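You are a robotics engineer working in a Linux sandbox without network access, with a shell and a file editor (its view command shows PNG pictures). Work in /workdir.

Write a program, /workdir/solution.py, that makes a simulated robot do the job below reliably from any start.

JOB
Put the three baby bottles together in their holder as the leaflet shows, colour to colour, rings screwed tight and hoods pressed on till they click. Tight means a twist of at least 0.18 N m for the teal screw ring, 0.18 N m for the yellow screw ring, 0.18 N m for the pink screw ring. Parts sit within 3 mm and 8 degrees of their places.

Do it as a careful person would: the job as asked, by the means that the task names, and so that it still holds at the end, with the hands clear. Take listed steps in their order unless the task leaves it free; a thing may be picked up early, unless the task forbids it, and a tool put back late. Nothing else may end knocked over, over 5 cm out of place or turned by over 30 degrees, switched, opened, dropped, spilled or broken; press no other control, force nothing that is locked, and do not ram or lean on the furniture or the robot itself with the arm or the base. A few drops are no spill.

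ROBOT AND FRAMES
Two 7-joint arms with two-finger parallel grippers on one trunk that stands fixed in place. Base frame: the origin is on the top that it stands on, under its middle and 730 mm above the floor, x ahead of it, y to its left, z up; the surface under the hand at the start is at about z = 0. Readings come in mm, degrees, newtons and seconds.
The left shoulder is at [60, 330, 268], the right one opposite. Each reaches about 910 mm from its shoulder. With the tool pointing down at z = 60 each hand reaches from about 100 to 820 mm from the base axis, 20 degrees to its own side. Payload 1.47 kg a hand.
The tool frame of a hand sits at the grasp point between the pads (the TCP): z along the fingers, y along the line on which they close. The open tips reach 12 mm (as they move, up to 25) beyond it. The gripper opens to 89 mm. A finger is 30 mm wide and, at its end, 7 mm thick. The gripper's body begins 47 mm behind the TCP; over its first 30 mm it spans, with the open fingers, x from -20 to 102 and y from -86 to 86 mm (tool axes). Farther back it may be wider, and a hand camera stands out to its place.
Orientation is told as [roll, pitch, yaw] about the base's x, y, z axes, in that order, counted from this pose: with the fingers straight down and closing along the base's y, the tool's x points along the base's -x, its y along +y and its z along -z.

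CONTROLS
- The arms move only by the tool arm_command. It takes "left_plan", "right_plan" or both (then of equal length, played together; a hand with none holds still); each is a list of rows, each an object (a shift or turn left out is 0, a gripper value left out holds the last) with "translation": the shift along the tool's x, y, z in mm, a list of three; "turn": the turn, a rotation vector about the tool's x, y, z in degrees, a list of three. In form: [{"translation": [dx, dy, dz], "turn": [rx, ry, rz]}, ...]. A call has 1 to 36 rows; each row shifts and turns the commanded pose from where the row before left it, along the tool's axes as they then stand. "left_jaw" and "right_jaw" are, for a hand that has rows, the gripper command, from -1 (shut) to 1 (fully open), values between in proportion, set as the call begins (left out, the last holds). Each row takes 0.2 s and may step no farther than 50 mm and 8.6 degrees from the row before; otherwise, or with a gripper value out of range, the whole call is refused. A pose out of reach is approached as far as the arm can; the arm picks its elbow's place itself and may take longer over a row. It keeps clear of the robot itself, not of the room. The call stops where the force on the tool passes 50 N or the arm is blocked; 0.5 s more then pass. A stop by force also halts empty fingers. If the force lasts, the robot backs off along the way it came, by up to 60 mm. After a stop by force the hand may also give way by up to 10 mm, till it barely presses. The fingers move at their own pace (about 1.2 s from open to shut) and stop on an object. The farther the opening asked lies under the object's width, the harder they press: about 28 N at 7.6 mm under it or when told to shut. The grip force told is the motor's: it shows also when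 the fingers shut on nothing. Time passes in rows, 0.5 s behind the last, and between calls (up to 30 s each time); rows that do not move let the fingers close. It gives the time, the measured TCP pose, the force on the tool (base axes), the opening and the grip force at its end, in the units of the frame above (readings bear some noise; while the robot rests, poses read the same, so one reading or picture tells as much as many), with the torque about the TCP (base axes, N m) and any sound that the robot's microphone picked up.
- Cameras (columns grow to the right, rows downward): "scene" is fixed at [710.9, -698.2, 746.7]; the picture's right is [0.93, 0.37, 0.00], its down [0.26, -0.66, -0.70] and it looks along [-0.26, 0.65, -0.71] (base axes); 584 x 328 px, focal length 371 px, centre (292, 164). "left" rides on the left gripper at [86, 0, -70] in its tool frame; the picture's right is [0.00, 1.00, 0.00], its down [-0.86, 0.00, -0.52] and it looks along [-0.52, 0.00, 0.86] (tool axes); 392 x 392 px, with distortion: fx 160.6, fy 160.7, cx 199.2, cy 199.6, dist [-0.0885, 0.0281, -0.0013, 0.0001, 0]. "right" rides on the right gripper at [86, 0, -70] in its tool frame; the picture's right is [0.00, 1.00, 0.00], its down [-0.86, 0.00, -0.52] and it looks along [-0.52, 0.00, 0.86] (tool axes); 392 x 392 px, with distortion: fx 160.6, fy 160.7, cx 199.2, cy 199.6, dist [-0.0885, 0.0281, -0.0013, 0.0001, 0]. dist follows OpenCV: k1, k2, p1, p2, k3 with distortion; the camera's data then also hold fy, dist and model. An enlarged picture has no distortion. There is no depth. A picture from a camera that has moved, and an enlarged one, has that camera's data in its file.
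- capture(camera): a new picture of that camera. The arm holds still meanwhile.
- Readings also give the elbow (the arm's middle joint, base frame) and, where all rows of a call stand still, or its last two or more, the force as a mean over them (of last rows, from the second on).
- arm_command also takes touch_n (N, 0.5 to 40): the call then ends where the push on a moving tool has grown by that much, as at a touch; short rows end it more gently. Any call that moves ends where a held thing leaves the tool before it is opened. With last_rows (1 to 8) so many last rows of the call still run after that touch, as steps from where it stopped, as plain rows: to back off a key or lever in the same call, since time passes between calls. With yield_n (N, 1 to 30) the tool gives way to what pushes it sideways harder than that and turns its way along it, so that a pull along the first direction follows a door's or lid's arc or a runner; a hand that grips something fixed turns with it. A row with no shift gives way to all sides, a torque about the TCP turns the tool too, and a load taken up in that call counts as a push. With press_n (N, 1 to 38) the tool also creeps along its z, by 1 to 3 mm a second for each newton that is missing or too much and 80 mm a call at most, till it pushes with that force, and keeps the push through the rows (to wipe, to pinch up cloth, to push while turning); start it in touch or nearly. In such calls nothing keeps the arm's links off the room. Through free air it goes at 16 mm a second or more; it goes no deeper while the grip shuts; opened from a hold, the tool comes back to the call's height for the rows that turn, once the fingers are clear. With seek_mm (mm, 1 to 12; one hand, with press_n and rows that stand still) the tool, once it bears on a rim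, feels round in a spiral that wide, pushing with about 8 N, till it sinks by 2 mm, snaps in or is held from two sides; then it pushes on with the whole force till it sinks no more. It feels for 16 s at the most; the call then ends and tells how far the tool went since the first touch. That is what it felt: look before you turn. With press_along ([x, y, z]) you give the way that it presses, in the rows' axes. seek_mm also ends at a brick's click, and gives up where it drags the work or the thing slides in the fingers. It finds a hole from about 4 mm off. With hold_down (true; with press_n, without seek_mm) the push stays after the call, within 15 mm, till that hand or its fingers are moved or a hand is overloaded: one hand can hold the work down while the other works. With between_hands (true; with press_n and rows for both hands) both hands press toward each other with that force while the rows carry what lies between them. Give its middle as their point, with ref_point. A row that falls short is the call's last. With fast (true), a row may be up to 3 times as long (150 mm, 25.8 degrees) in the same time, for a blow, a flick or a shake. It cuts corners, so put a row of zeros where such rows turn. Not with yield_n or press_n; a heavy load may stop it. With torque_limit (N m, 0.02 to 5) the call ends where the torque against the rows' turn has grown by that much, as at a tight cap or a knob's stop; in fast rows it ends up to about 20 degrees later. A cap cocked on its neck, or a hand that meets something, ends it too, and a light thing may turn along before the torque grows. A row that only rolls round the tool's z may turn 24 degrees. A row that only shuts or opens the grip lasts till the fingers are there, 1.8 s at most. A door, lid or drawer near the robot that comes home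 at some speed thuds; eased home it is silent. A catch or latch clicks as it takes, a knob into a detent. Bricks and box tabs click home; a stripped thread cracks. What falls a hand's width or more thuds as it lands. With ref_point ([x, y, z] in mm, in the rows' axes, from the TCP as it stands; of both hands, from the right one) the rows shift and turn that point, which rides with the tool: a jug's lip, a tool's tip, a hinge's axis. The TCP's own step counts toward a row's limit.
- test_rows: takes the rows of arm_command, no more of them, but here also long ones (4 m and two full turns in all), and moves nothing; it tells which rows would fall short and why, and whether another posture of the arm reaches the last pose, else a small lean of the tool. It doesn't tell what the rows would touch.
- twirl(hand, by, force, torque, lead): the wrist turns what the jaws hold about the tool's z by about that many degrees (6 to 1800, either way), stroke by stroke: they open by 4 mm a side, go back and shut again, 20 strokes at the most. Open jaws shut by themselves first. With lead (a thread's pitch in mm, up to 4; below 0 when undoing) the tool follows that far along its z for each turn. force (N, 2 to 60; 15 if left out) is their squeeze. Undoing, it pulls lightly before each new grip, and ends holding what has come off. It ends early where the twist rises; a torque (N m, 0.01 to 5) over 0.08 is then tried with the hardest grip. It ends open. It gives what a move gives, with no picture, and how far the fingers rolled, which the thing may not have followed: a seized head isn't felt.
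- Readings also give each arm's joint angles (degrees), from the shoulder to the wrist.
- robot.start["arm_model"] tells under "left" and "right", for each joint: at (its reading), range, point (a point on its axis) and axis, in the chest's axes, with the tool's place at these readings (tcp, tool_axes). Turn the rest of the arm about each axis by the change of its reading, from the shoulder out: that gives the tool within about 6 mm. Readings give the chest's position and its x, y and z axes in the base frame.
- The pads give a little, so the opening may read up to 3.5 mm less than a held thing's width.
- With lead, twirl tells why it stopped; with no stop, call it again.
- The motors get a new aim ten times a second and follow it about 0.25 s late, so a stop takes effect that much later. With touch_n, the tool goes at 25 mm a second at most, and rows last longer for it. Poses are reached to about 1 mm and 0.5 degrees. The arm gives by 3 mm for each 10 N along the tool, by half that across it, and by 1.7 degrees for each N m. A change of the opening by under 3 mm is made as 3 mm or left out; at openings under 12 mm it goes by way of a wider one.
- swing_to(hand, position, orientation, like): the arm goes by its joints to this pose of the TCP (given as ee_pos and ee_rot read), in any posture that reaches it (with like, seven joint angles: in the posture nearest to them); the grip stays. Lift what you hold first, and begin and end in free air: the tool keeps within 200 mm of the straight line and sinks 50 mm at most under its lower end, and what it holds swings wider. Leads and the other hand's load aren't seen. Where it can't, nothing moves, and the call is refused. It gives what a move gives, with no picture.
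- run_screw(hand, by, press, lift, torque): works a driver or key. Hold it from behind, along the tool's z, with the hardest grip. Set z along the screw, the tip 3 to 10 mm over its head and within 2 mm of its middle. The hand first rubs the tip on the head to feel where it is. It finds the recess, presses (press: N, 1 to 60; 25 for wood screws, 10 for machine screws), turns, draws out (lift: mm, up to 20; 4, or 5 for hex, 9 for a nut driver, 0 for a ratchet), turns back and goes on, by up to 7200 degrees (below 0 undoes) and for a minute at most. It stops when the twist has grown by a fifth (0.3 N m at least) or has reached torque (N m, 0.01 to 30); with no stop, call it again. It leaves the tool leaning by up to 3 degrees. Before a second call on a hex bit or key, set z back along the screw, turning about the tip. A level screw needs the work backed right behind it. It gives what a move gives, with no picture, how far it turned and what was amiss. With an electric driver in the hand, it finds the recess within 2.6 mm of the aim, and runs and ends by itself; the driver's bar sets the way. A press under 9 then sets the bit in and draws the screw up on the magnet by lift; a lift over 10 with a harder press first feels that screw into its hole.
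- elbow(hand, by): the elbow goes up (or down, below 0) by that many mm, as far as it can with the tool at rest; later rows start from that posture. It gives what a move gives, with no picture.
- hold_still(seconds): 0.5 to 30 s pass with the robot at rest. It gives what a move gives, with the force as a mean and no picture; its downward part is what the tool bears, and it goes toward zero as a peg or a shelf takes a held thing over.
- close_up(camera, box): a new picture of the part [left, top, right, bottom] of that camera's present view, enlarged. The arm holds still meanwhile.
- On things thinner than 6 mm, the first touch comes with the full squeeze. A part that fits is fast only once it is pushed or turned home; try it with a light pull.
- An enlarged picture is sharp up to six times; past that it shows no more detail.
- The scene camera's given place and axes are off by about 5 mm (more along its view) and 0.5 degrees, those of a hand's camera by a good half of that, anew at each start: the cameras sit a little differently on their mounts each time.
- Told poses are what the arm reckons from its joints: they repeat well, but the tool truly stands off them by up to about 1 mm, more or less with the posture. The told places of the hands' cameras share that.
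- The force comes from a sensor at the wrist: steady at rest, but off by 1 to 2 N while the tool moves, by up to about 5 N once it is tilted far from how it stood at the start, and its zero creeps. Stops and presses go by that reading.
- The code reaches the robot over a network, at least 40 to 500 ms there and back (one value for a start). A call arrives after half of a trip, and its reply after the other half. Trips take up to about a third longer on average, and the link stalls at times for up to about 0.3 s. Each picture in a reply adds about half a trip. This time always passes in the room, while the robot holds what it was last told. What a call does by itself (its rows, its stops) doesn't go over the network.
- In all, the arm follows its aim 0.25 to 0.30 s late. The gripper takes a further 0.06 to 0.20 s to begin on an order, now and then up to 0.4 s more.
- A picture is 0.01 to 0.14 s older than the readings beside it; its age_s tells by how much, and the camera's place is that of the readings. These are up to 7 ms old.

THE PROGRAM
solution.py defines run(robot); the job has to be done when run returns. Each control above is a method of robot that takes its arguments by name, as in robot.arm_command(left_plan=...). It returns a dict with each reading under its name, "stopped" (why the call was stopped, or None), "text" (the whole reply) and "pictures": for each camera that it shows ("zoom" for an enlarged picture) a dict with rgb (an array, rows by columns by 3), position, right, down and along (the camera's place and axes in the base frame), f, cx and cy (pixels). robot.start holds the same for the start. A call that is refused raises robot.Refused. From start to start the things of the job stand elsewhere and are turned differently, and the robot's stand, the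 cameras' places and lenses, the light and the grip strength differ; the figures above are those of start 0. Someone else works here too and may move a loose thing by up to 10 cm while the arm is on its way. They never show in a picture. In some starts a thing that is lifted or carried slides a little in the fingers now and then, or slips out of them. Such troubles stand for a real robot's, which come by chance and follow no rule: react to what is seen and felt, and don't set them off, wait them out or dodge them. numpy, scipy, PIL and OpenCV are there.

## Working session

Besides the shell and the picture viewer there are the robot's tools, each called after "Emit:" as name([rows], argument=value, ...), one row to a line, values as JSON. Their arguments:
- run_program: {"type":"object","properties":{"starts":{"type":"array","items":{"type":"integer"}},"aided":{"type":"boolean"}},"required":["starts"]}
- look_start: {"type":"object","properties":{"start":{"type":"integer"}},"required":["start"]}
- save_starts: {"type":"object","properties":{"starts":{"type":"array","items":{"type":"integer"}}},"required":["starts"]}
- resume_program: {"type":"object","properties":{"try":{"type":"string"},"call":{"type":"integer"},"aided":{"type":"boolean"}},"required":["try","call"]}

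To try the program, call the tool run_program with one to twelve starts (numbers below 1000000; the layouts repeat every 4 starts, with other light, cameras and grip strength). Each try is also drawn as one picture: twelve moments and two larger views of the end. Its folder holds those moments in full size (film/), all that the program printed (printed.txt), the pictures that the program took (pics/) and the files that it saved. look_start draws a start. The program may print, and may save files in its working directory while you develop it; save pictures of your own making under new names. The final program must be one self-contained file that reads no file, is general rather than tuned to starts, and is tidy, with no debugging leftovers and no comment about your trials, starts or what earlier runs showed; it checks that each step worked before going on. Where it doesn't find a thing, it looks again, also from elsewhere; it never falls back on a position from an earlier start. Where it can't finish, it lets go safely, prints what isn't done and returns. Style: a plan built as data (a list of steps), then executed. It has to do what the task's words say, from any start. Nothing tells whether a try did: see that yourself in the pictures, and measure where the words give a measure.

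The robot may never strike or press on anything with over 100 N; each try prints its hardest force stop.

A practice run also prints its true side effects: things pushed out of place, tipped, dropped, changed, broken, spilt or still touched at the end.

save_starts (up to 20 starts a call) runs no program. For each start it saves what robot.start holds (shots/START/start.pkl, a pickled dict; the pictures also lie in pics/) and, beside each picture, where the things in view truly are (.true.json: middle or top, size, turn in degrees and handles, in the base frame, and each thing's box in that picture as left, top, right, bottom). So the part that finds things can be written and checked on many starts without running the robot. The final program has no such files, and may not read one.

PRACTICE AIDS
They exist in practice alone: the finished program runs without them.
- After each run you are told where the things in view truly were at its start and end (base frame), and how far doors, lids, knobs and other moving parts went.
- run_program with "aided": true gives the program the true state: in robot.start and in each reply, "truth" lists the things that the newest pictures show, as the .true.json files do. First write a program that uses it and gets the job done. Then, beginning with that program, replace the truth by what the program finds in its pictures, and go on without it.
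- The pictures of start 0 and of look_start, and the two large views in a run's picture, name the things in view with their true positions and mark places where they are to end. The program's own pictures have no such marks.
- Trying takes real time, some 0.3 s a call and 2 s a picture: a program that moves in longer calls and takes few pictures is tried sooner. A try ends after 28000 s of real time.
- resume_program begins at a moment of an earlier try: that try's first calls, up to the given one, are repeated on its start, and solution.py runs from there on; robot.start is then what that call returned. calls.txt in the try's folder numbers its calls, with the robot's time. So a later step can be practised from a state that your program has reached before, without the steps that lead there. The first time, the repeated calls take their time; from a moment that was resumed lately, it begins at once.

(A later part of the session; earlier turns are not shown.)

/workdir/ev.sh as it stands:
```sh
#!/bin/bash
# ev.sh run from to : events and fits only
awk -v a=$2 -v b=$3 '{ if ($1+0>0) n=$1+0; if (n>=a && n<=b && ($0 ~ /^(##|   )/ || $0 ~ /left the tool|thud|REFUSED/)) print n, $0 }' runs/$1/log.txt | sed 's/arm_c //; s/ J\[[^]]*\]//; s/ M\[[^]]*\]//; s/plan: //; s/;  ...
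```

```bash
cd /workdir; ls runs | tail -3; echo "stops in the resumed part: $(grep -c '50 N' runs/040_start37/log.txt)"; ./ev.sh 040_start37 0 9999 130; ./bd.sh y_log.py y_lay.py && echo built
```

```text
039_start37
039_start41
040_start37
stops in the resumed part: 0
 ## Next: set the teal ring on.
406 resting ring teal m 2.25 at [279.1, 230.2, 25.8] tilt 165 az -0 err [-0.2, 0.2, -0.4] true tilt 166 yaw 17.0
411 held ring teal m 1.89 at [278.9, 228.9, 65.3] tilt 166 az -4 err [-0.6, -0.3, -0.9] true tilt 166 yaw 17.0
421 fallen ring teal m 1.82 at [551.4, 105.2, 35.9] tilt 90 az 81 err [0.1, 1.6, 1.0] true tilt 90 yaw -9.0
421 ## Next: set the teal ring on.
423 resting ring teal m 1.60 at [551.9, 105.7, 36.3] tilt 89 az 81 err [0.6, 2.1, 1.6] true tilt 90 yaw -9.0
428 held ring teal m 2.42 at [551.4, 104.1, 208.1] tilt 90 az 81 err [0.1, 0.4, -0.8] true tilt 90 yaw -10.0
436 fallen ring teal m 1.90 at [561.1, 111.8, 9.1] tilt 0 az 136 err [0.1, 0.8, -0.4] true tilt 0 yaw -77.0
436 ## Next: set the teal ring on.
438 resting ring teal m 2.04 at [561.0, 111.6, 9.2] tilt 0 az 157 err [-0.0, 0.6, -0.3] true tilt 0 yaw -77.0
441 resting ring teal m 2.12 at [560.6, 110.8, 9.2] tilt 0 az -147 err [-0.4, -0.2, -0.3] true tilt 0 yaw -77.0
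445 held ring teal m 1.91 at [559.6, 112.2, 183.0] tilt 1 az -109 err [-0.4, 0.1, -0.5] true tilt 0 yaw -77.0
447 resting nipple teal m 1.63 at [433.0, -67.4, 114.5] tilt 0 az 55 err [-0.0, 0.6, -1.0] true tilt 0 yaw 120.0
449 held ring teal m 1.91 at [433.2, -67.1, 174.0] tilt 0 az -133 err [0.1, 0.9, -0.5] true tilt 1 yaw -108.0
455 seated ring teal m 1.91 at [432.4, -67.5, 105.3] tilt 1 az -165 err [1.2, 0.5, -1.2] true tilt 0 yaw -108.0
457 ## All three bottles are put together.
457 ## real: 128 s, cpu 10 s
built
```

Emit:
run_program(starts=[42,43,44,45,46,47,48,49], aided=true)

```text
start 42: the program ran to its end; ended at 808 s after 563 calls; force stops 0; side effects: none; picture: runs/041_start42/film.png
truly, at the start (base frame, mm): bottle holder middle [404.0, -66.0, 26.0], turned 135.0 degrees; teal vented bottle middle [577.0, -317.0, 57.0], turned 135.0 degrees; vent tube middle [595.0, -180.0, 43.0], turned 135.0 degrees; bottle nipple middle [200.0, 34.0, 29.0], turned 135.0 degrees; yellow vented bottle middle [637.0, -378.0, 57.0], turned 135.0 degrees; vent tube middle [655.0, -240.0, 43.0], turned 135.0 degrees; bottle nipple middle [140.0, 94.0, 29.0], turned 135.0 degrees; pink vented bottle middle [517.0, -257.0, 57.0], turned 135.0 degrees; vent tube middle [715.0, -300.0, 43.0], turned 135.0 degrees; bottle nipple middle [80.0, 154.0, 29.0], turned 135.0 degrees; teal screw ring middle [140.0, 214.0, 20.0], turned 45.0 degrees; teal bottle hood middle [324.0, 157.0, 33.0], turned 45.0 degrees; yellow screw ring middle [260.0, 94.0, 20.0], turned 45.0 degrees; yellow bottle hood middle [264.0, 217.0, 33.0], turned 45.0 degrees; pink screw ring middle [200.0, 154.0, 20.0], turned 45.0 degrees; pink bottle hood middle [204.0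, 278.0, 33.0], turned 45.0 degrees
truly, at the end (base frame, mm): bottle holder middle [405.0, -66.0, 26.0], turned 135.0 degrees; teal vented bottle middle [465.0, -126.0, 63.0], turned 166.0 degrees; vent tube middle [465.0, -125.0, 85.0], turned 125.0 degrees; bottle nipple middle [465.0, -125.0, 135.0], turned 63.0 degrees; yellow vented bottle middle [404.0, -65.0, 63.0], turned 176.0 degrees; vent tube middle [405.0, -65.0, 85.0], turned 175.0 degrees; pink vented bottle middle [344.0, -5.0, 63.0], turned 147.0 degrees; vent tube middle [345.0, -5.0, 85.0], turned -137.0 degrees; teal screw ring middle [465.0, -126.0, 111.0], turned 6.0 degrees; teal bottle hood middle [465.0, -126.0, 137.0], turned 0.0 degrees; yellow screw ring middle [404.0, -65.0, 111.0], turned 19.0 degrees; yellow bottle hood middle [404.0, -65.0, 137.0], turned -112.0 degrees; pink screw ring middle [344.0, -5.0, 111.0], turned -41.0 degrees; pink bottle hood middle [344.0, -5.0, 137.0], turned -75.0 degrees; grey project board middle [433.0, -38.0, 23.0], turned 135.0 degrees; baby bottle leaflet middle [250.0, -276.0, 133.0], turned 138.0 degrees
[174 224] Trouble: the nipple for the yellow bottle is not where it was.
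[222 288] Trouble: the nipple for the pink bottle does not sit in its place.
[531 765] Trouble: the right arm found no way: it found no way there; nothing moved.
[563 808] All three bottles are put together.
[563 808] real: 1234 s, cpu 56 s

start 43: the program ran to its end; ended at 1599 s after 798 calls; force stops 0; side effects: none; picture: runs/041_start43/film.png
truly, at the start (base frame, mm): bottle holder middle [443.0, 129.0, 26.0], turned 89.0 degrees; teal vented bottle middle [383.0, -170.0, 57.0], turned 89.0 degrees; vent tube middle [494.0, -87.0, 43.0], turned 89.0 degrees; bottle nipple middle [371.0, 345.0, 29.0], turned 89.0 degrees; yellow vented bottle middle [382.0, -255.0, 57.0], turned 89.0 degrees; vent tube middle [493.0, -172.0, 43.0], turned 89.0 degrees; bottle nipple middle [373.0, 430.0, 29.0], turned 89.0 degrees; pink vented bottle middle [384.0, -85.0, 57.0], turned 89.0 degrees; vent tube middle [492.0, -257.0, 43.0], turned 89.0 degrees; bottle nipple middle [374.0, 515.0, 29.0], turned 89.0 degrees; teal screw ring middle [459.0, 514.0, 20.0], turned -1.0 degrees; teal bottle hood middle [546.0, 343.0, 33.0], turned -1.0 degrees; yellow screw ring middle [456.0, 344.0, 20.0], turned -1.0 degrees; yellow bottle hood middle [548.0, 428.0, 33.0], turned -1.0 degrees; pink screw ring middle [458.0, 429.0, 20.0], turned -1.0 degrees; pink bottle hood middle [549.0, 513.0, 33.0], turned -1.0 degrees
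truly, at the end (base frame, mm): bottle holder middle [443.0, 129.0, 26.0], turned 89.0 degrees; teal vented bottle middle [442.0, 42.0, 63.0], turned 83.0 degrees; bottle nipple middle [442.0, 42.0, 135.0], turned 55.0 degrees; yellow vented bottle middle [443.0, 129.0, 63.0], turned -170.0 degrees; vent tube middle [443.0, 129.0, 85.0], turned 84.0 degrees; bottle nipple middle [443.0, 130.0, 135.0], turned -23.0 degrees; pink vented bottle middle [446.0, 215.0, 63.0], turned -95.0 degrees; vent tube middle [446.0, 215.0, 85.0], turned 77.0 degrees; bottle nipple middle [446.0, 215.0, 135.0], turned 135.0 degrees; teal screw ring middle [442.0, 42.0, 111.0], turned -107.0 degrees; teal bottle hood middle [442.0, 42.0, 137.0], turned -16.0 degrees; yellow screw ring middle [443.0, 129.0, 111.0], turned -81.0 degrees; yellow bottle hood middle [443.0, 129.0, 137.0], turned -127.0 degrees; pink screw ring middle [446.0, 215.0, 111.0], turned -56.0 degrees; pink bottle hood middle [446.0, 215.0, 137.0], turned -91.0 degrees; grey project board middle [483.0, 129.0, 23.0], turned 89.0 degrees
[318 622] Trouble: the fingers met something at the nipple for the pink bottle.
[328 640] Trouble: the nipple for the pink bottle is not where it was.
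[346 699] Trouble: the fingers met something at the nipple for the pink bottle.
[356 721] Trouble: the nipple for the pink bottle is not where it was.
[363 736] Trouble: the nipple for the pink bottle is not where it was.
[373 761] Trouble: the fingers met something at the nipple for the pink bottle.
[500 1030] Trouble: the yellow ring is not where it was.
[517 1069] Trouble: the left hand stopped: stopped (left hand): the held thing left the tool; the commanded pose is now the measured one.
[798 1598] All three bottles are put together.
[798 1598] real: 2026 s, cpu 198 s

start 44: the program ran to its end; ended at 810 s after 404 calls; force stops 0; side effects: none; picture: runs/041_start44/film.png
truly, at the start (base frame, mm): bottle holder middle [439.0, -38.0, 26.0], turned 90.0 degrees; teal vented bottle middle [382.0, -337.0, 57.0], turned 90.0 degrees; vent tube middle [492.0, -253.0, 43.0], turned 90.0 degrees; bottle nipple middle [365.0, 178.0, 29.0], turned 90.0 degrees; yellow vented bottle middle [381.0, -422.0, 57.0], turned 90.0 degrees; vent tube middle [492.0, -338.0, 43.0], turned 90.0 degrees; bottle nipple middle [366.0, 263.0, 29.0], turned 90.0 degrees; pink vented bottle middle [382.0, -252.0, 57.0], turned 90.0 degrees; vent tube middle [491.0, -423.0, 43.0], turned 90.0 degrees; bottle nipple middle [366.0, 348.0, 29.0], turned 90.0 degrees; teal screw ring middle [451.0, 347.0, 20.0], turned 0.0 degrees; teal bottle hood middle [540.0, 176.0, 33.0], turned 0.0 degrees; yellow screw ring middle [450.0, 177.0, 20.0], turned 0.0 degrees; yellow bottle hood middle [541.0, 261.0, 33.0], turned 0.0 degrees; pink screw ring middle [451.0, 262.0, 20.0], turned 0.0 degrees; pink bottle hood middle [541.0, 346.0, 33.0], turned 0.0 degrees
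truly, at the end (base frame, mm): bottle holder middle [446.0, -39.0, 26.0], turned 92.0 degrees; teal vented bottle middle [448.0, -125.0, 63.0], turned -160.0 degrees; vent tube middle [492.0, -253.0, 43.0], turned 90.0 degrees; bottle nipple middle [365.0, 178.0, 29.0], turned 90.0 degrees; yellow vented bottle middle [376.0, -76.0, 34.0], turned -179.0 degrees; vent tube middle [492.0, -338.0, 43.0], turned 90.0 degrees; bottle nipple middle [366.0, 263.0, 29.0], turned 90.0 degrees; pink vented bottle middle [382.0, -252.0, 57.0], turned 90.0 degrees; vent tube middle [491.0, -423.0, 43.0], turned 90.0 degrees; bottle nipple middle [366.0, 348.0, 29.0], turned 90.0 degrees; teal screw ring middle [451.0, 347.0, 20.0], turned 0.0 degrees; teal bottle hood middle [540.0, 176.0, 33.0], turned 0.0 degrees; yellow screw ring middle [450.0, 177.0, 20.0], turned 0.0 degrees; yellow bottle hood middle [541.0, 261.0, 33.0], turned 0.0 degrees; pink screw ring middle [451.0, 262.0, 20.0], turned 0.0 degrees; pink bottle hood middle [541.0, 346.0, 33.0], turned 0.0 degrees
[150 248] Trouble: neither hand can get at the yellow bottle.
[166 280] Trouble: neither hand can get at the yellow bottle.
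[182 314] Trouble: neither hand can get at the yellow bottle.
[197 347] Trouble: neither hand can get at the yellow bottle.
[213 383] Trouble: neither hand can get at the yellow bottle.
[229 419] Trouble: neither hand can get at the yellow bottle.
[245 455] Trouble: neither hand can get at the yellow bottle.
[261 490] Trouble: neither hand can get at the yellow bottle.
[276 523] Trouble: neither hand can get at the yellow bottle.
[292 557] Trouble: neither hand can get at the yellow bottle.
[308 592] Trouble: neither hand can get at the yellow bottle.
[323 625] Trouble: neither hand can get at the yellow bottle.
[339 661] Trouble: neither hand can get at the yellow bottle.
[355 697] Trouble: neither hand can get at the yellow bottle.
[371 733] Trouble: neither hand can get at the yellow bottle.
[387 769] Trouble: neither hand can get at the yellow bottle.
[402 801] Trouble: neither hand can get at the yellow bottle.
[404 810] Not done: stand the yellow bottle in its hole; stand the pink bottle in its hole; put a vent into the teal bottle; put a vent into the yellow bottle; put a vent into the pink bottle; set a nipple on the teal bottle; set a nipple on the yellow bottle; set a nipple on the pink bottle; set the teal ring on; screw the teal ring down; tighten the teal ring; set the yellow ring on; screw the yellow ring down; tighten the yellow ring; set the pink ring on; screw the pink ring down; tighten the pink ring; set the teal hood on; press the teal hood till it clicks; set the yellow hood on; press the yellow hood till it clicks; set the pink hood on; press the pink hood till it clicks.
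[404 810] real: 974 s, cpu 255 s

start 45: the program ran to its end; ended at 1348 s after 876 calls; force stops 0; side effects: none; picture: runs/041_start45/film.png
truly, at the start (base frame, mm): bottle holder middle [431.0, 17.0, 26.0], turned 91.0 degrees; teal vented bottle middle [379.0, -283.0, 57.0], turned 91.0 degrees; vent tube middle [489.0, -197.0, 43.0], turned 91.0 degrees; bottle nipple middle [354.0, 232.0, 29.0], turned 91.0 degrees; yellow vented bottle middle [380.0, -368.0, 57.0], turned 91.0 degrees; vent tube middle [489.0, -282.0, 43.0], turned 91.0 degrees; bottle nipple middle [353.0, 317.0, 29.0], turned 91.0 degrees; pink vented bottle middle [379.0, -198.0, 57.0], turned 91.0 degrees; vent tube middle [490.0, -367.0, 43.0], turned 91.0 degrees; bottle nipple middle [352.0, 402.0, 29.0], turned 91.0 degrees; teal screw ring middle [437.0, 402.0, 20.0], turned 1.0 degrees; teal bottle hood middle [529.0, 233.0, 33.0], turned 1.0 degrees; yellow screw ring middle [439.0, 232.0, 20.0], turned 1.0 degrees; yellow bottle hood middle [528.0, 318.0, 33.0], turned 1.0 degrees; pink screw ring middle [438.0, 317.0, 20.0], turned 1.0 degrees; pink bottle hood middle [527.0, 403.0, 33.0], turned 1.0 degrees
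truly, at the end (base frame, mm): bottle holder middle [433.0, 18.0, 26.0], turned 91.0 degrees; teal vented bottle middle [435.0, -68.0, 63.0], turned 13.0 degrees; bottle nipple middle [435.0, -68.0, 135.0], turned 80.0 degrees; yellow vented bottle middle [434.0, 18.0, 63.0], turned 61.0 degrees; bottle nipple middle [434.0, 18.0, 135.0], turned 96.0 degrees; pink vented bottle middle [431.0, 105.0, 63.0], turned 94.0 degrees; bottle nipple middle [431.0, 104.0, 135.0], turned 47.0 degrees; teal screw ring middle [435.0, -68.0, 111.0], turned 42.0 degrees; teal bottle hood middle [435.0, -68.0, 137.0], turned -44.0 degrees; yellow screw ring middle [434.0, 18.0, 111.0], turned -4.0 degrees; yellow bottle hood middle [434.0, 18.0, 137.0], turned -29.0 degrees; pink screw ring middle [431.0, 105.0, 111.0], turned 162.0 degrees; pink bottle hood middle [431.0, 105.0, 137.0], turned -44.0 degrees; grey project board middle [472.0, 18.0, 23.0], turned 91.0 degrees; baby bottle leaflet middle [159.0, -19.0, 133.0], turned 90.0 degrees; toddler t-shirt middle [342.0, -638.0, 35.0], its own corners (two of the hem, then the upper outer ends) [[435.0, -614.0, 4.0], [342.0, -608.0, 1.0], [266.0, -573.0, 3.0], [374.0, -734.0, 1.0]], the middle of its top edge [251.0, -679.0, 9.0], 22% lying open
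[876 1348] All three bottles are put together.
[876 1348] real: 1928 s, cpu 136 s

start 46: the program ran to its end; ended at 715 s after 348 calls; force stops 0; side effects: none; picture: runs/041_start46/film.png
truly, at the start (base frame, mm): bottle holder middle [404.0, -66.0, 26.0], turned 135.0 degrees; teal vented bottle middle [577.0, -317.0, 57.0], turned 135.0 degrees; vent tube middle [595.0, -180.0, 43.0], turned 135.0 degrees; bottle nipple middle [200.0, 34.0, 29.0], turned 135.0 degrees; yellow vented bottle middle [637.0, -378.0, 57.0], turned 135.0 degrees; vent tube middle [655.0, -240.0, 43.0], turned 135.0 degrees; bottle nipple middle [140.0, 94.0, 29.0], turned 135.0 degrees; pink vented bottle middle [517.0, -257.0, 57.0], turned 135.0 degrees; vent tube middle [715.0, -300.0, 43.0], turned 135.0 degrees; bottle nipple middle [80.0, 154.0, 29.0], turned 135.0 degrees; teal screw ring middle [140.0, 214.0, 20.0], turned 45.0 degrees; teal bottle hood middle [324.0, 157.0, 33.0], turned 45.0 degrees; yellow screw ring middle [260.0, 94.0, 20.0], turned 45.0 degrees; yellow bottle hood middle [264.0, 217.0, 33.0], turned 45.0 degrees; pink screw ring middle [200.0, 154.0, 20.0], turned 45.0 degrees; pink bottle hood middle [204.0, 278.0, 33.0], turned 45.0 degrees
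truly, at the end (base frame, mm): bottle holder middle [404.0, -66.0, 26.0], turned 135.0 degrees; teal vented bottle middle [464.0, -127.0, 63.0], turned 180.0 degrees; vent tube middle [595.0, -180.0, 43.0], turned 135.0 degrees; bottle nipple middle [200.0, 34.0, 29.0], turned 135.0 degrees; yellow vented bottle middle [384.0, -151.0, 35.0], turned -129.0 degrees; vent tube middle [655.0, -240.0, 43.0], turned 135.0 degrees; bottle nipple middle [140.0, 94.0, 29.0], turned 135.0 degrees; pink vented bottle middle [517.0, -257.0, 57.0], turned 135.0 degrees; vent tube middle [715.0, -300.0, 43.0], turned 135.0 degrees; bottle nipple middle [80.0, 154.0, 29.0], turned 135.0 degrees; teal screw ring middle [140.0, 214.0, 20.0], turned 45.0 degrees; teal bottle hood middle [324.0, 157.0, 33.0], turned 45.0 degrees; yellow screw ring middle [260.0, 94.0, 20.0], turned 45.0 degrees; yellow bottle hood middle [264.0, 217.0, 33.0], turned 45.0 degrees; pink screw ring middle [200.0, 154.0, 20.0], turned 45.0 degrees; pink bottle hood middle [204.0, 278.0, 33.0], turned 45.0 degrees
[109 180] Trouble: neither hand can get at the yellow bottle.
[125 218] Trouble: neither hand can get at the yellow bottle.
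[142 254] Trouble: neither hand can get at the yellow bottle.
[157 288] Trouble: neither hand can get at the yellow bottle.
[173 323] Trouble: neither hand can get at the yellow bottle.
[189 356] Trouble: neither hand can get at the yellow bottle.
[204 388] Trouble: neither hand can get at the yellow bottle.
[220 425] Trouble: neither hand can get at the yellow bottle.
[236 457] Trouble: neither hand can get at the yellow bottle.
[251 491] Trouble: neither hand can get at the yellow bottle.
[267 529] Trouble: neither hand can get at the yellow bottle.
[283 563] Trouble: neither hand can get at the yellow bottle.
[299 599] Trouble: neither hand can get at the yellow bottle.
[314 634] Trouble: neither hand can get at the yellow bottle.
[331 670] Trouble: neither hand can get at the yellow bottle.
[346 706] Trouble: neither hand can get at the yellow bottle.
[348 715] Not done: stand the yellow bottle in its hole; stand the pink bottle in its hole; put a vent into the teal bottle; put a vent into the yellow bottle; put a vent into the pink bottle; set a nipple on the teal bottle; set a nipple on the yellow bottle; set a nipple on the pink bottle; set the teal ring on; screw the teal ring down; tighten the teal ring; set the yellow ring on; screw the yellow ring down; tighten the yellow ring; set the pink ring on; screw the pink ring down; tighten the pink ring; set the teal hood on; press the teal hood till it clicks; set the yellow hood on; press the yellow hood till it clicks; set the pink hood on; press the pink hood till it clicks.
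[348 715] real: 902 s, cpu 245 s

start 47: the program ran to its end; ended at 829 s after 422 calls; force stops 0; side effects: none; picture: runs/041_start47/film.png
truly, at the start (base frame, mm): bottle holder middle [443.0, 129.0, 26.0], turned 89.0 degrees; teal vented bottle middle [383.0, -170.0, 57.0], turned 89.0 degrees; vent tube middle [494.0, -87.0, 43.0], turned 89.0 degrees; bottle nipple middle [371.0, 345.0, 29.0], turned 89.0 degrees; yellow vented bottle middle [382.0, -255.0, 57.0], turned 89.0 degrees; vent tube middle [493.0, -172.0, 43.0], turned 89.0 degrees; bottle nipple middle [373.0, 430.0, 29.0], turned 89.0 degrees; pink vented bottle middle [384.0, -85.0, 57.0], turned 89.0 degrees; vent tube middle [492.0, -257.0, 43.0], turned 89.0 degrees; bottle nipple middle [374.0, 515.0, 29.0], turned 89.0 degrees; teal screw ring middle [459.0, 514.0, 20.0], turned -1.0 degrees; teal bottle hood middle [546.0, 343.0, 33.0], turned -1.0 degrees; yellow screw ring middle [456.0, 344.0, 20.0], turned -1.0 degrees; yellow bottle hood middle [548.0, 428.0, 33.0], turned -1.0 degrees; pink screw ring middle [458.0, 429.0, 20.0], turned -1.0 degrees; pink bottle hood middle [549.0, 513.0, 33.0], turned -1.0 degrees
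truly, at the end (base frame, mm): bottle holder middle [443.0, 129.0, 26.0], turned 89.0 degrees; teal vented bottle middle [442.0, 44.0, 63.0], turned 104.0 degrees; vent tube middle [581.0, -119.0, 22.0], turned -145.0 degrees; bottle nipple middle [371.0, 345.0, 29.0], turned 89.0 degrees; yellow vented bottle middle [443.0, 129.0, 63.0], turned -169.0 degrees; vent tube middle [493.0, -172.0, 43.0], turned 89.0 degrees; bottle nipple middle [373.0, 430.0, 29.0], turned 89.0 degrees; pink vented bottle middle [444.0, 214.0, 63.0], turned 99.0 degrees; vent tube middle [492.0, -257.0, 43.0], turned 89.0 degrees; bottle nipple middle [374.0, 515.0, 29.0], turned 89.0 degrees; teal screw ring middle [459.0, 514.0, 20.0], turned -1.0 degrees; teal bottle hood middle [546.0, 343.0, 33.0], turned -1.0 degrees; yellow screw ring middle [456.0, 344.0, 20.0], turned -1.0 degrees; yellow bottle hood middle [548.0, 428.0, 33.0], turned -1.0 degrees; pink screw ring middle [458.0, 429.0, 20.0], turned -1.0 degrees; pink bottle hood middle [549.0, 513.0, 33.0], turned -1.0 degrees
[132 221] Trouble: the right hand stopped: stopped (right hand): the held thing left the tool; the commanded pose is now the measured one.
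[287 551] Trouble: the right hand stopped: stopped in row 8 (right hand): the held thing left the tool; the commanded pose is now the measured one.
[422 828] Not done: put a vent into the teal bottle; put a vent into the yellow bottle; put a vent into the pink bottle; set a nipple on the teal bottle; set a nipple on the yellow bottle; set a nipple on the pink bottle; set the teal ring on; screw the teal ring down; tighten the teal ring; set the yellow ring on; screw the yellow ring down; tighten the yellow ring; set the pink ring on; screw the pink ring down; tighten the pink ring; set the teal hood on; press the teal hood till it clicks; set the yellow hood on; press the yellow hood till it clicks; set the pink hood on; press the pink hood till it clicks.
[422 828] real: 949 s, cpu 107 s

start 48: the program ran to its end; ended at 1295 s after 675 calls; force stops 0; side effects: none; picture: runs/041_start48/film.png
truly, at the start (base frame, mm): bottle holder middle [439.0, -38.0, 26.0], turned 90.0 degrees; teal vented bottle middle [382.0, -337.0, 57.0], turned 90.0 degrees; vent tube middle [492.0, -253.0, 43.0], turned 90.0 degrees; bottle nipple middle [365.0, 178.0, 29.0], turned 90.0 degrees; yellow vented bottle middle [381.0, -422.0, 57.0], turned 90.0 degrees; vent tube middle [492.0, -338.0, 43.0], turned 90.0 degrees; bottle nipple middle [366.0, 263.0, 29.0], turned 90.0 degrees; pink vented bottle middle [382.0, -252.0, 57.0], turned 90.0 degrees; vent tube middle [491.0, -423.0, 43.0], turned 90.0 degrees; bottle nipple middle [366.0, 348.0, 29.0], turned 90.0 degrees; teal screw ring middle [451.0, 347.0, 20.0], turned 0.0 degrees; teal bottle hood middle [540.0, 176.0, 33.0], turned 0.0 degrees; yellow screw ring middle [450.0, 177.0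, 20.0], turned 0.0 degrees; yellow bottle hood middle [541.0, 261.0, 33.0], turned 0.0 degrees; pink screw ring middle [451.0, 262.0, 20.0], turned 0.0 degrees; pink bottle hood middle [541.0, 346.0, 33.0], turned 0.0 degrees
truly, at the end (base frame, mm): bottle holder middle [439.0, -38.0, 26.0], turned 90.0 degrees; teal vented bottle middle [438.0, -124.0, 63.0], turned 85.0 degrees; yellow vented bottle middle [439.0, -38.0, 63.0], turned -7.0 degrees; pink vented bottle middle [439.0, 48.0, 63.0], turned 114.0 degrees; vent tube middle [439.0, 48.0, 85.0], turned 71.0 degrees; bottle nipple middle [439.0, 48.0, 135.0], turned 8.0 degrees; teal screw ring middle [438.0, -124.0, 111.0], turned 104.0 degrees; teal bottle hood middle [438.0, -124.0, 137.0], turned -46.0 degrees; yellow screw ring middle [439.0, -38.0, 111.0], turned -11.0 degrees; yellow bottle hood middle [439.0, -38.0, 137.0], turned -146.0 degrees; pink screw ring middle [439.0, 48.0, 111.0], turned -62.0 degrees; pink bottle hood middle [439.0, 48.0, 137.0], turned -150.0 degrees; grey project board middle [479.0, -38.0, 23.0], turned 90.0 degrees; baby bottle leaflet middle [162.0, -47.0, 133.0], turned 92.0 degrees
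[675 1295] All three bottles are put together.
[675 1295] real: 1661 s, cpu 93 s

start 49: the program ran to its end; ended at 1260 s after 720 calls; force stops 0; side effects: none; picture: runs/041_start49/film.png
truly, at the start (base frame, mm): bottle holder middle [431.0, 17.0, 26.0], turned 91.0 degrees; teal vented bottle middle [379.0, -283.0, 57.0], turned 91.0 degrees; vent tube middle [489.0, -197.0, 43.0], turned 91.0 degrees; bottle nipple middle [354.0, 232.0, 29.0], turned 91.0 degrees; yellow vented bottle middle [380.0, -368.0, 57.0], turned 91.0 degrees; vent tube middle [489.0, -282.0, 43.0], turned 91.0 degrees; bottle nipple middle [353.0, 317.0, 29.0], turned 91.0 degrees; pink vented bottle middle [379.0, -198.0, 57.0], turned 91.0 degrees; vent tube middle [490.0, -367.0, 43.0], turned 91.0 degrees; bottle nipple middle [352.0, 402.0, 29.0], turned 91.0 degrees; teal screw ring middle [437.0, 402.0, 20.0], turned 1.0 degrees; teal bottle hood middle [529.0, 233.0, 33.0], turned 1.0 degrees; yellow screw ring middle [439.0, 232.0, 20.0], turned 1.0 degrees; yellow bottle hood middle [528.0, 318.0, 33.0], turned 1.0 degrees; pink screw ring middle [438.0, 317.0, 20.0], turned 1.0 degrees; pink bottle hood middle [527.0, 403.0, 33.0], turned 1.0 degrees
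truly, at the end (base frame, mm): bottle holder middle [432.0, 17.0, 26.0], turned 90.0 degrees; teal vented bottle middle [433.0, -70.0, 63.0], turned 25.0 degrees; yellow vented bottle middle [433.0, 18.0, 63.0], turned 69.0 degrees; pink vented bottle middle [432.0, 103.0, 63.0], turned 80.0 degrees; bottle nipple middle [433.0, 102.0, 135.0], turned 38.0 degrees; teal screw ring middle [433.0, -70.0, 111.0], turned -106.0 degrees; teal bottle hood middle [433.0, -70.0, 137.0], turned -44.0 degrees; yellow screw ring middle [433.0, 18.0, 111.0], turned -15.0 degrees; yellow bottle hood middle [433.0, 18.0, 137.0], turned -29.0 degrees; pink screw ring middle [432.0, 103.0, 111.0], turned -49.0 degrees; pink bottle hood middle [432.0, 103.0, 137.0], turned -8.0 degrees; grey project board middle [471.0, 18.0, 23.0], turned 91.0 degrees; baby bottle leaflet middle [159.0, -19.0, 133.0], turned 90.0 degrees
[77 167] Trouble: the right hand stopped: stopped in row 3 (right hand): the held thing left the tool; the commanded pose is now the measured one.
[255 459] Trouble: the nipple for the teal bottle is not where it was.
[720 1260] All three bottles are put together.
[720 1260] real: 1705 s, cpu 114 s
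```

```bash
cd /workdir; for s in 44 46; do ./ev.sh 041_start$s 60 150 140 | grep -E "LAID|SHOVED|nudge|fallen|Trouble" | head -12; echo; done; ./ev.sh 041_start47 170 422 120 | grep -E "LAID|SHOVED|nudge|fallen|Trouble|held" | cut -c1-110
```

```text
78 fallen bottle teal m 2.38 at [565.9, -15.9, 9.1] tilt 0 az -106 err [-1.1, 1.1, 0.1] true tilt 0 yaw -132.0
126 fallen bottle yellow m 2.30 at [334.3, -111.1, 34.5] tilt 89 az 85 err [0.3, 0.8, 0.3] true tilt 90 yaw -5.0
126 ## nudge yellow bottle from [338.0, -63.0, 35.0] by [35.0, -61.0, 0.0]
134 ## SHOVED to [373.0, -124.0, 35.0]
134 ## LAID yellow bottle at [364.0, -93.0, 9.0] tilt 50 edge 56
150 fallen bottle yellow m 2.34 at [376.5, -122.9, 33.5] tilt 89 az 91 err [-0.4, 1.1, 0.7] true tilt 90 yaw -179.0
150 ## Trouble: neither hand can get at the yellow bottle.

60 fallen bottle yellow m 2.04 at [655.0, -378.9, 9.2] tilt 0 az -52 err [-0.0, 1.1, 0.2] true tilt 0 yaw -169.0
60 ## LAID yellow bottle at [655.0, -378.0, 9.0] tilt 1 edge 61
65 fallen bottle yellow m 2.07 at [655.0, -378.8, 9.2] tilt 0 az -104 err [-0.0, 1.2, 0.2] true tilt 0 yaw -169.0
86 fallen bottle yellow m 2.33 at [408.6, -169.9, 34.2] tilt 89 az 142 err [-1.1, -0.3, 0.0] true tilt 90 yaw -128.0
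86 ## nudge yellow bottle from [371.0, -140.0, 35.0] by [22.0, -12.0, 0.0]
95 ## SHOVED to [393.0, -153.0, 35.0]
95 ## LAID yellow bottle at [383.0, -160.0, 9.0] tilt 55 edge 48
109 fallen bottle yellow m 2.34 at [419.4, -182.4, 34.0] tilt 89 az 140 err [-1.4, -0.7, 0.0] true tilt 90 yaw -129.0
109 ## Trouble: neither hand can get at the yellow bottle.
125 fallen bottle yellow m 2.13 at [421.0, -180.5, 35.9] tilt 89 az 140 err [0.0, 1.1, 1.3] true tilt 90 yaw -129.0
125 ## Trouble: neither hand can get at the yellow bottle.
142 fallen bottle yellow m 2.13 at [420.4, -180.7, 35.2] tilt 89 az 140 err [-0.6, 0.9, 0.8] true tilt 90 yaw -129.0

173 held vent teal m 1.53 at [555.2, -103.1, 124.3] tilt 76 az -29 err [2.5, -1.0, -1.4] true tilt 75 yaw -145
182 fallen vent teal m 1.64 at [550.7, -101.2, 12.9] tilt 75 az -29 err [-0.1, -0.1, -0.5] true tilt 75 yaw -1
190 held vent teal m 1.59 at [552.4, -100.4, 124.6] tilt 75 az -29 err [1.6, -0.2, -1.6] true tilt 75 yaw -146
198 fallen vent teal m 1.62 at [553.8, -102.1, 12.6] tilt 75 az -29 err [1.0, 0.1, -0.6] true tilt 75 yaw -146
205 held vent teal m 1.80 at [554.1, -100.6, 124.4] tilt 75 az -30 err [1.2, 1.3, -0.8] true tilt 75 yaw -146.
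213 fallen vent teal m 1.71 at [553.4, -103.1, 13.6] tilt 75 az -30 err [0.6, 0.9, 0.1] true tilt 75 yaw -145.
220 held vent teal m 1.54 at [555.8, -104.6, 123.6] tilt 76 az -29 err [3.1, -1.5, -2.1] true tilt 75 yaw -145
229 fallen vent teal m 1.78 at [551.7, -101.6, 13.2] tilt 75 az -30 err [-0.2, 0.3, -0.1] true tilt 75 yaw -14
237 held vent teal m 1.64 at [552.4, -101.3, 124.4] tilt 76 az -29 err [0.6, 0.7, -0.2] true tilt 75 yaw -146.
245 fallen vent teal m 1.61 at [554.5, -102.1, 12.7] tilt 75 az -29 err [0.7, 1.2, -0.5] true tilt 75 yaw -145
252 held vent teal m 2.06 at [554.5, -102.4, 124.7] tilt 76 az -29 err [0.9, 0.7, -1.1] true tilt 75 yaw -145.
260 fallen vent teal m 1.82 at [553.5, -101.2, 13.5] tilt 75 az -30 err [0.5, 0.7, 0.1] true tilt 75 yaw -146.
267 held vent teal m 1.66 at [553.5, -100.6, 124.4] tilt 76 az -30 err [0.7, 0.3, -0.5] true tilt 75 yaw -146.
276 fallen vent teal m 1.80 at [553.2, -103.2, 14.7] tilt 76 az -29 err [-0.4, -0.0, 0.9] true tilt 75 yaw -14
284 held vent teal m 1.56 at [554.9, -101.6, 124.4] tilt 76 az -29 err [1.2, 0.4, -0.4] true tilt 75 yaw -146.
287 ## Trouble: the right hand stopped: stopped in row 8 (right hand): the held thing left the tool.
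296 fallen vent teal m 1.84 at [546.9, -99.1, 14.6] tilt 75 az -30 err [0.1, -1.0, 1.1] true tilt 75 yaw -146.
303 held vent teal m 2.12 at [547.9, -97.4, 122.9] tilt 75 az -29 err [0.1, -0.3, -0.6] true tilt 75 yaw -145.
311 fallen vent teal m 1.73 at [554.1, -102.4, 13.0] tilt 75 az -29 err [0.4, 0.7, -0.5] true tilt 75 yaw -146
318 held vent teal m 2.12 at [555.0, -102.5, 123.8] tilt 75 az -29 err [0.2, 0.6, -0.7] true tilt 75 yaw -146.
327 fallen vent teal m 1.68 at [555.2, -103.0, 13.1] tilt 75 az -30 err [0.4, 1.0, -0.3] true tilt 75 yaw -146
335 held vent teal m 1.92 at [555.1, -102.5, 122.4] tilt 75 az -29 err [0.3, 0.6, -1.9] true tilt 75 yaw -146.
343 fallen vent teal m 1.78 at [554.2, -104.4, 14.7] tilt 76 az -30 err [-0.6, -0.4, 1.0] true tilt 75 yaw -14
350 held vent teal m 2.26 at [555.1, -103.4, 123.3] tilt 75 az -30 err [1.3, -0.4, -0.2] true tilt 75 yaw -146
359 fallen vent teal m 1.64 at [555.3, -102.2, 12.9] tilt 75 az -30 err [1.4, 0.8, -0.3] true tilt 75 yaw -146
366 held vent teal m 2.29 at [556.2, -101.6, 124.8] tilt 75 az -30 err [1.2, 1.2, -1.5] true tilt 75 yaw -145.
374 fallen vent teal m 1.68 at [554.1, -102.0, 13.1] tilt 75 az -30 err [1.2, 0.8, -0.3] true tilt 75 yaw -146
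381 held vent teal m 1.86 at [554.9, -101.9, 125.4] tilt 75 az -30 err [1.0, 1.0, -0.9] true tilt 76 yaw -146.
389 fallen vent teal m 1.61 at [554.1, -102.4, 12.9] tilt 75 az -30 err [1.2, 0.6, -0.4] true tilt 75 yaw -145
396 held vent teal m 2.35 at [553.6, -102.3, 124.8] tilt 75 az -29 err [0.8, 1.0, -1.4] true tilt 75 yaw -146.
404 fallen vent teal m 1.74 at [554.6, -101.3, 13.2] tilt 75 az -30 err [0.6, 0.4, -0.2] true tilt 75 yaw -146
411 held vent teal m 2.15 at [554.7, -101.0, 123.9] tilt 75 az -30 err [1.6, 0.7, -0.4] true tilt 75 yaw -146.
419 fallen vent teal m 1.70 at [553.6, -102.5, 13.0] tilt 75 az -30 err [0.7, 0.5, -0.2] true tilt 75 yaw -145
```

View /workdir/runs/041_start44/film.png

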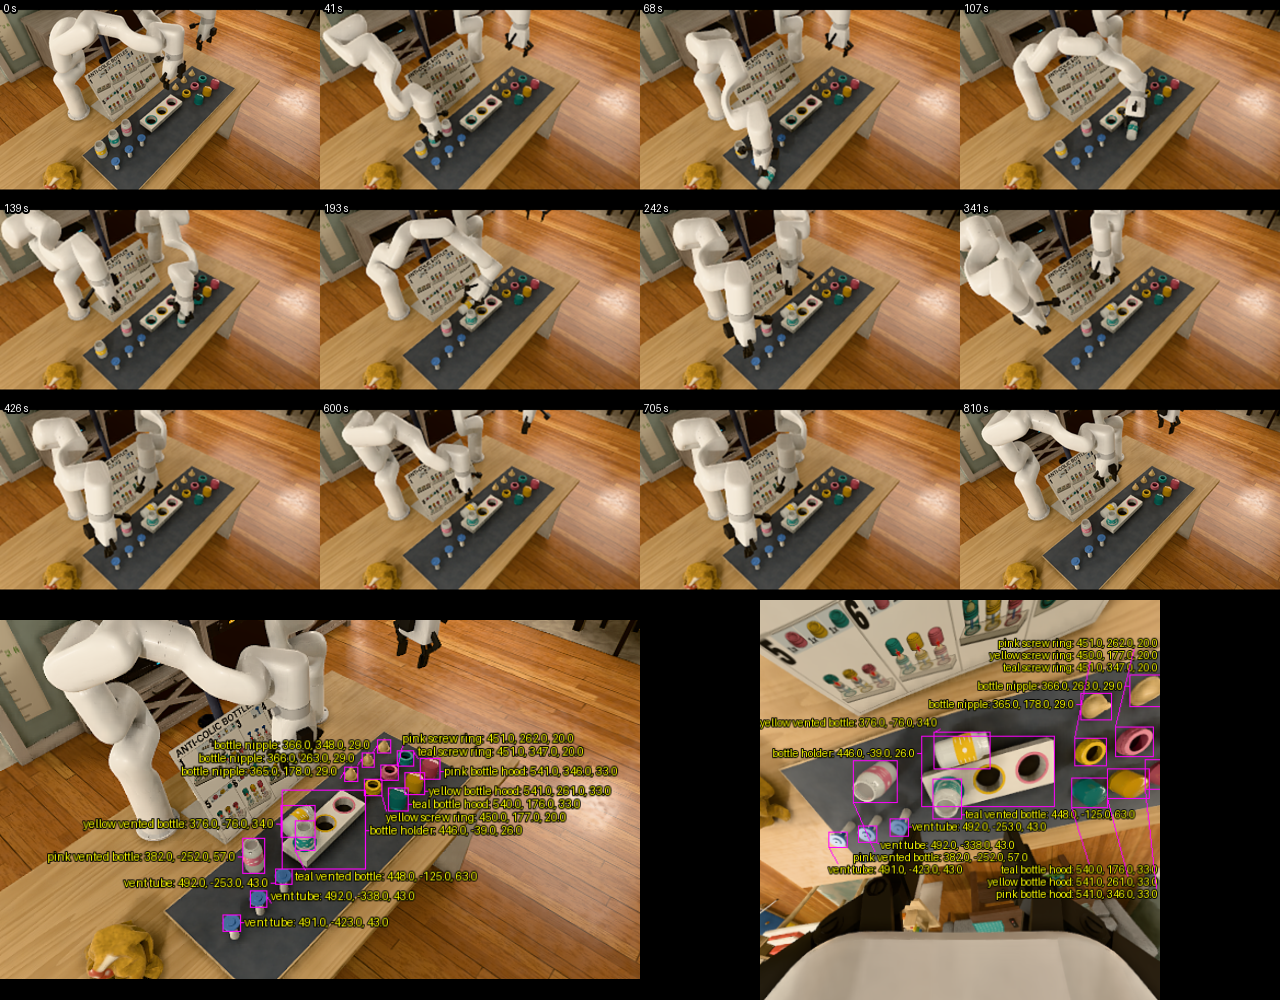

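```bash
cd /workdir; ls; wc -l src/*.py; cat bd.sh; cat off.py; cat py.sh
```

```text
__pycache__
acc.py
acc2.py
acc3.py
accs.py
bd.sh
bt.sh
build.sh
calib.pkl
col.py
dm.py
e1.py
e10.py
e11.py
e12.py
e13.py
e2.py
e3.py
e4.py
e5.py
e6.py
e7.py
e8.py
e9.py
ed.py
ev.sh
fit1.py
fit2.py
ft.py
fv.py
hm.py
kin.py
kin2.py
lg.sh
lib.py
mc.py
mk.sh
mock.py
mocks.sh
montage.py
off.py
ov.py
pics
py.sh
rect.py
rs.sh
runs
scn.py
shots
show.py
solution.py
src
start0
stop.sh
t1.py
t2.py
t3.py
t4.py
t5.py
t6.py
t7.py
t8.py
tr.sh
vis.py
   194 src/a_base.py
   240 src/b_arm.py
   331 src/c_motion.py
   304 src/d_eyes.py
   294 src/d_find.py
   298 src/d_view.py
   558 src/e_steps.py
    94 src/x_truth.py
    51 src/y_lay.py
    88 src/y_log.py
     1 src/y_par.py
    12 src/y_resume.py
    12 src/y_resume_now.py
    15 src/y_shoot.py
     2 src/y_stop.py
    19 src/z_exp.py
  2513 total
#!/bin/bash
./build.sh a_base.py b_arm.py c_motion.py d_view.py d_find.py d_eyes.py e_steps.py "$@"
"""offline planning harness: load(run, call) gives an Assembler in the saved state"""
import sys,os,re,glob,json,pickle,time,numpy as np,importlib.util
def module():
    src="\n".join(open(f"/workdir/src/{f}.py").read() for f in "a_base b_arm c_motion d_view d_find d_eyes e_steps".split())
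    open("/tmp/sol.py","w").write(src)
    spec=importlib.util.spec_from_file_location("sol","/tmp/sol.py"); S=importlib.util.module_from_spec(spec); sys.modules["sol"]=S; spec.loader.exec_module(S); return S
S=module()
class Kin:
    class Refused(Exception): pass
    def __init__(s,start):
        s.start=start; s.A={h:S.Arm(start,h) for h in S.HANDS}; s.q={h:np.array(start[h+"_joint angles"],float) for h in S.HANDS}; s.w={h:88.8 for h in S.HANDS}; s.log=[]
    def reply(s):
        r=dict(stopped=None,text="")
        for h in S.HANDS:
            p,R=s.A[h].pose(s.q[h]); r.update({h+"_ee_pos":p.tolist(),h+"_ee_rot":S.rpy_of(R).tolist(),h+"_joint angles":s.q[h].tolist(),h+"_grip_width":s.w[h]})
        return r
    def swing_to(s,hand,position,orientation,like):
        s.q[hand]=np.array(like); s.log.append((hand,np.round(like).tolist())); return s.reply()
def load(run,call,state=None):
    d=f"/workdir/runs/{run}"; K=Kin(pickle.load(open(d+"/start.pkl","rb"))); A=S.Assembler(K)
    f=state or max(g for g in glob.glob(d+"/s[0-9]*.pkl") if int(g[-8:-4])<=call); D=pickle.load(open(f,"rb"))
    for p,v in zip(A.bench.parts,D["parts"]): vars(p).update(v)
    vars(A.bench).update(D["bench"]); A.eyes.errors=D["errors"]; A.eyes.tints=D["tints"]; A.surveyed=D["surveyed"]
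    for l in open(d+"/log.txt"):
        m=re.match(r"(\d+) \[\d+\] (\w) .* w([\d.]+) g.* J(\[[^]]*\])",l)
        if m and int(m[1])<=call:
            h="left" if m[2]=="l" else "right"; K.q[h]=np.array(json.loads(m[4]),float); K.w[h]=float(m[3])
    sync(A,K); return A,K
def sync(A,K):
    A.hands.reading=K.reply(); A.hands.aim={h:A.hands.pose(h) for h in S.HANDS}
np.set_printoptions(precision=1,suppress=True,linewidth=170)
#!/bin/bash
cd /workdir; PYTHONPATH=/workdir:$PYTHONPATH exec python3 "$@"
```

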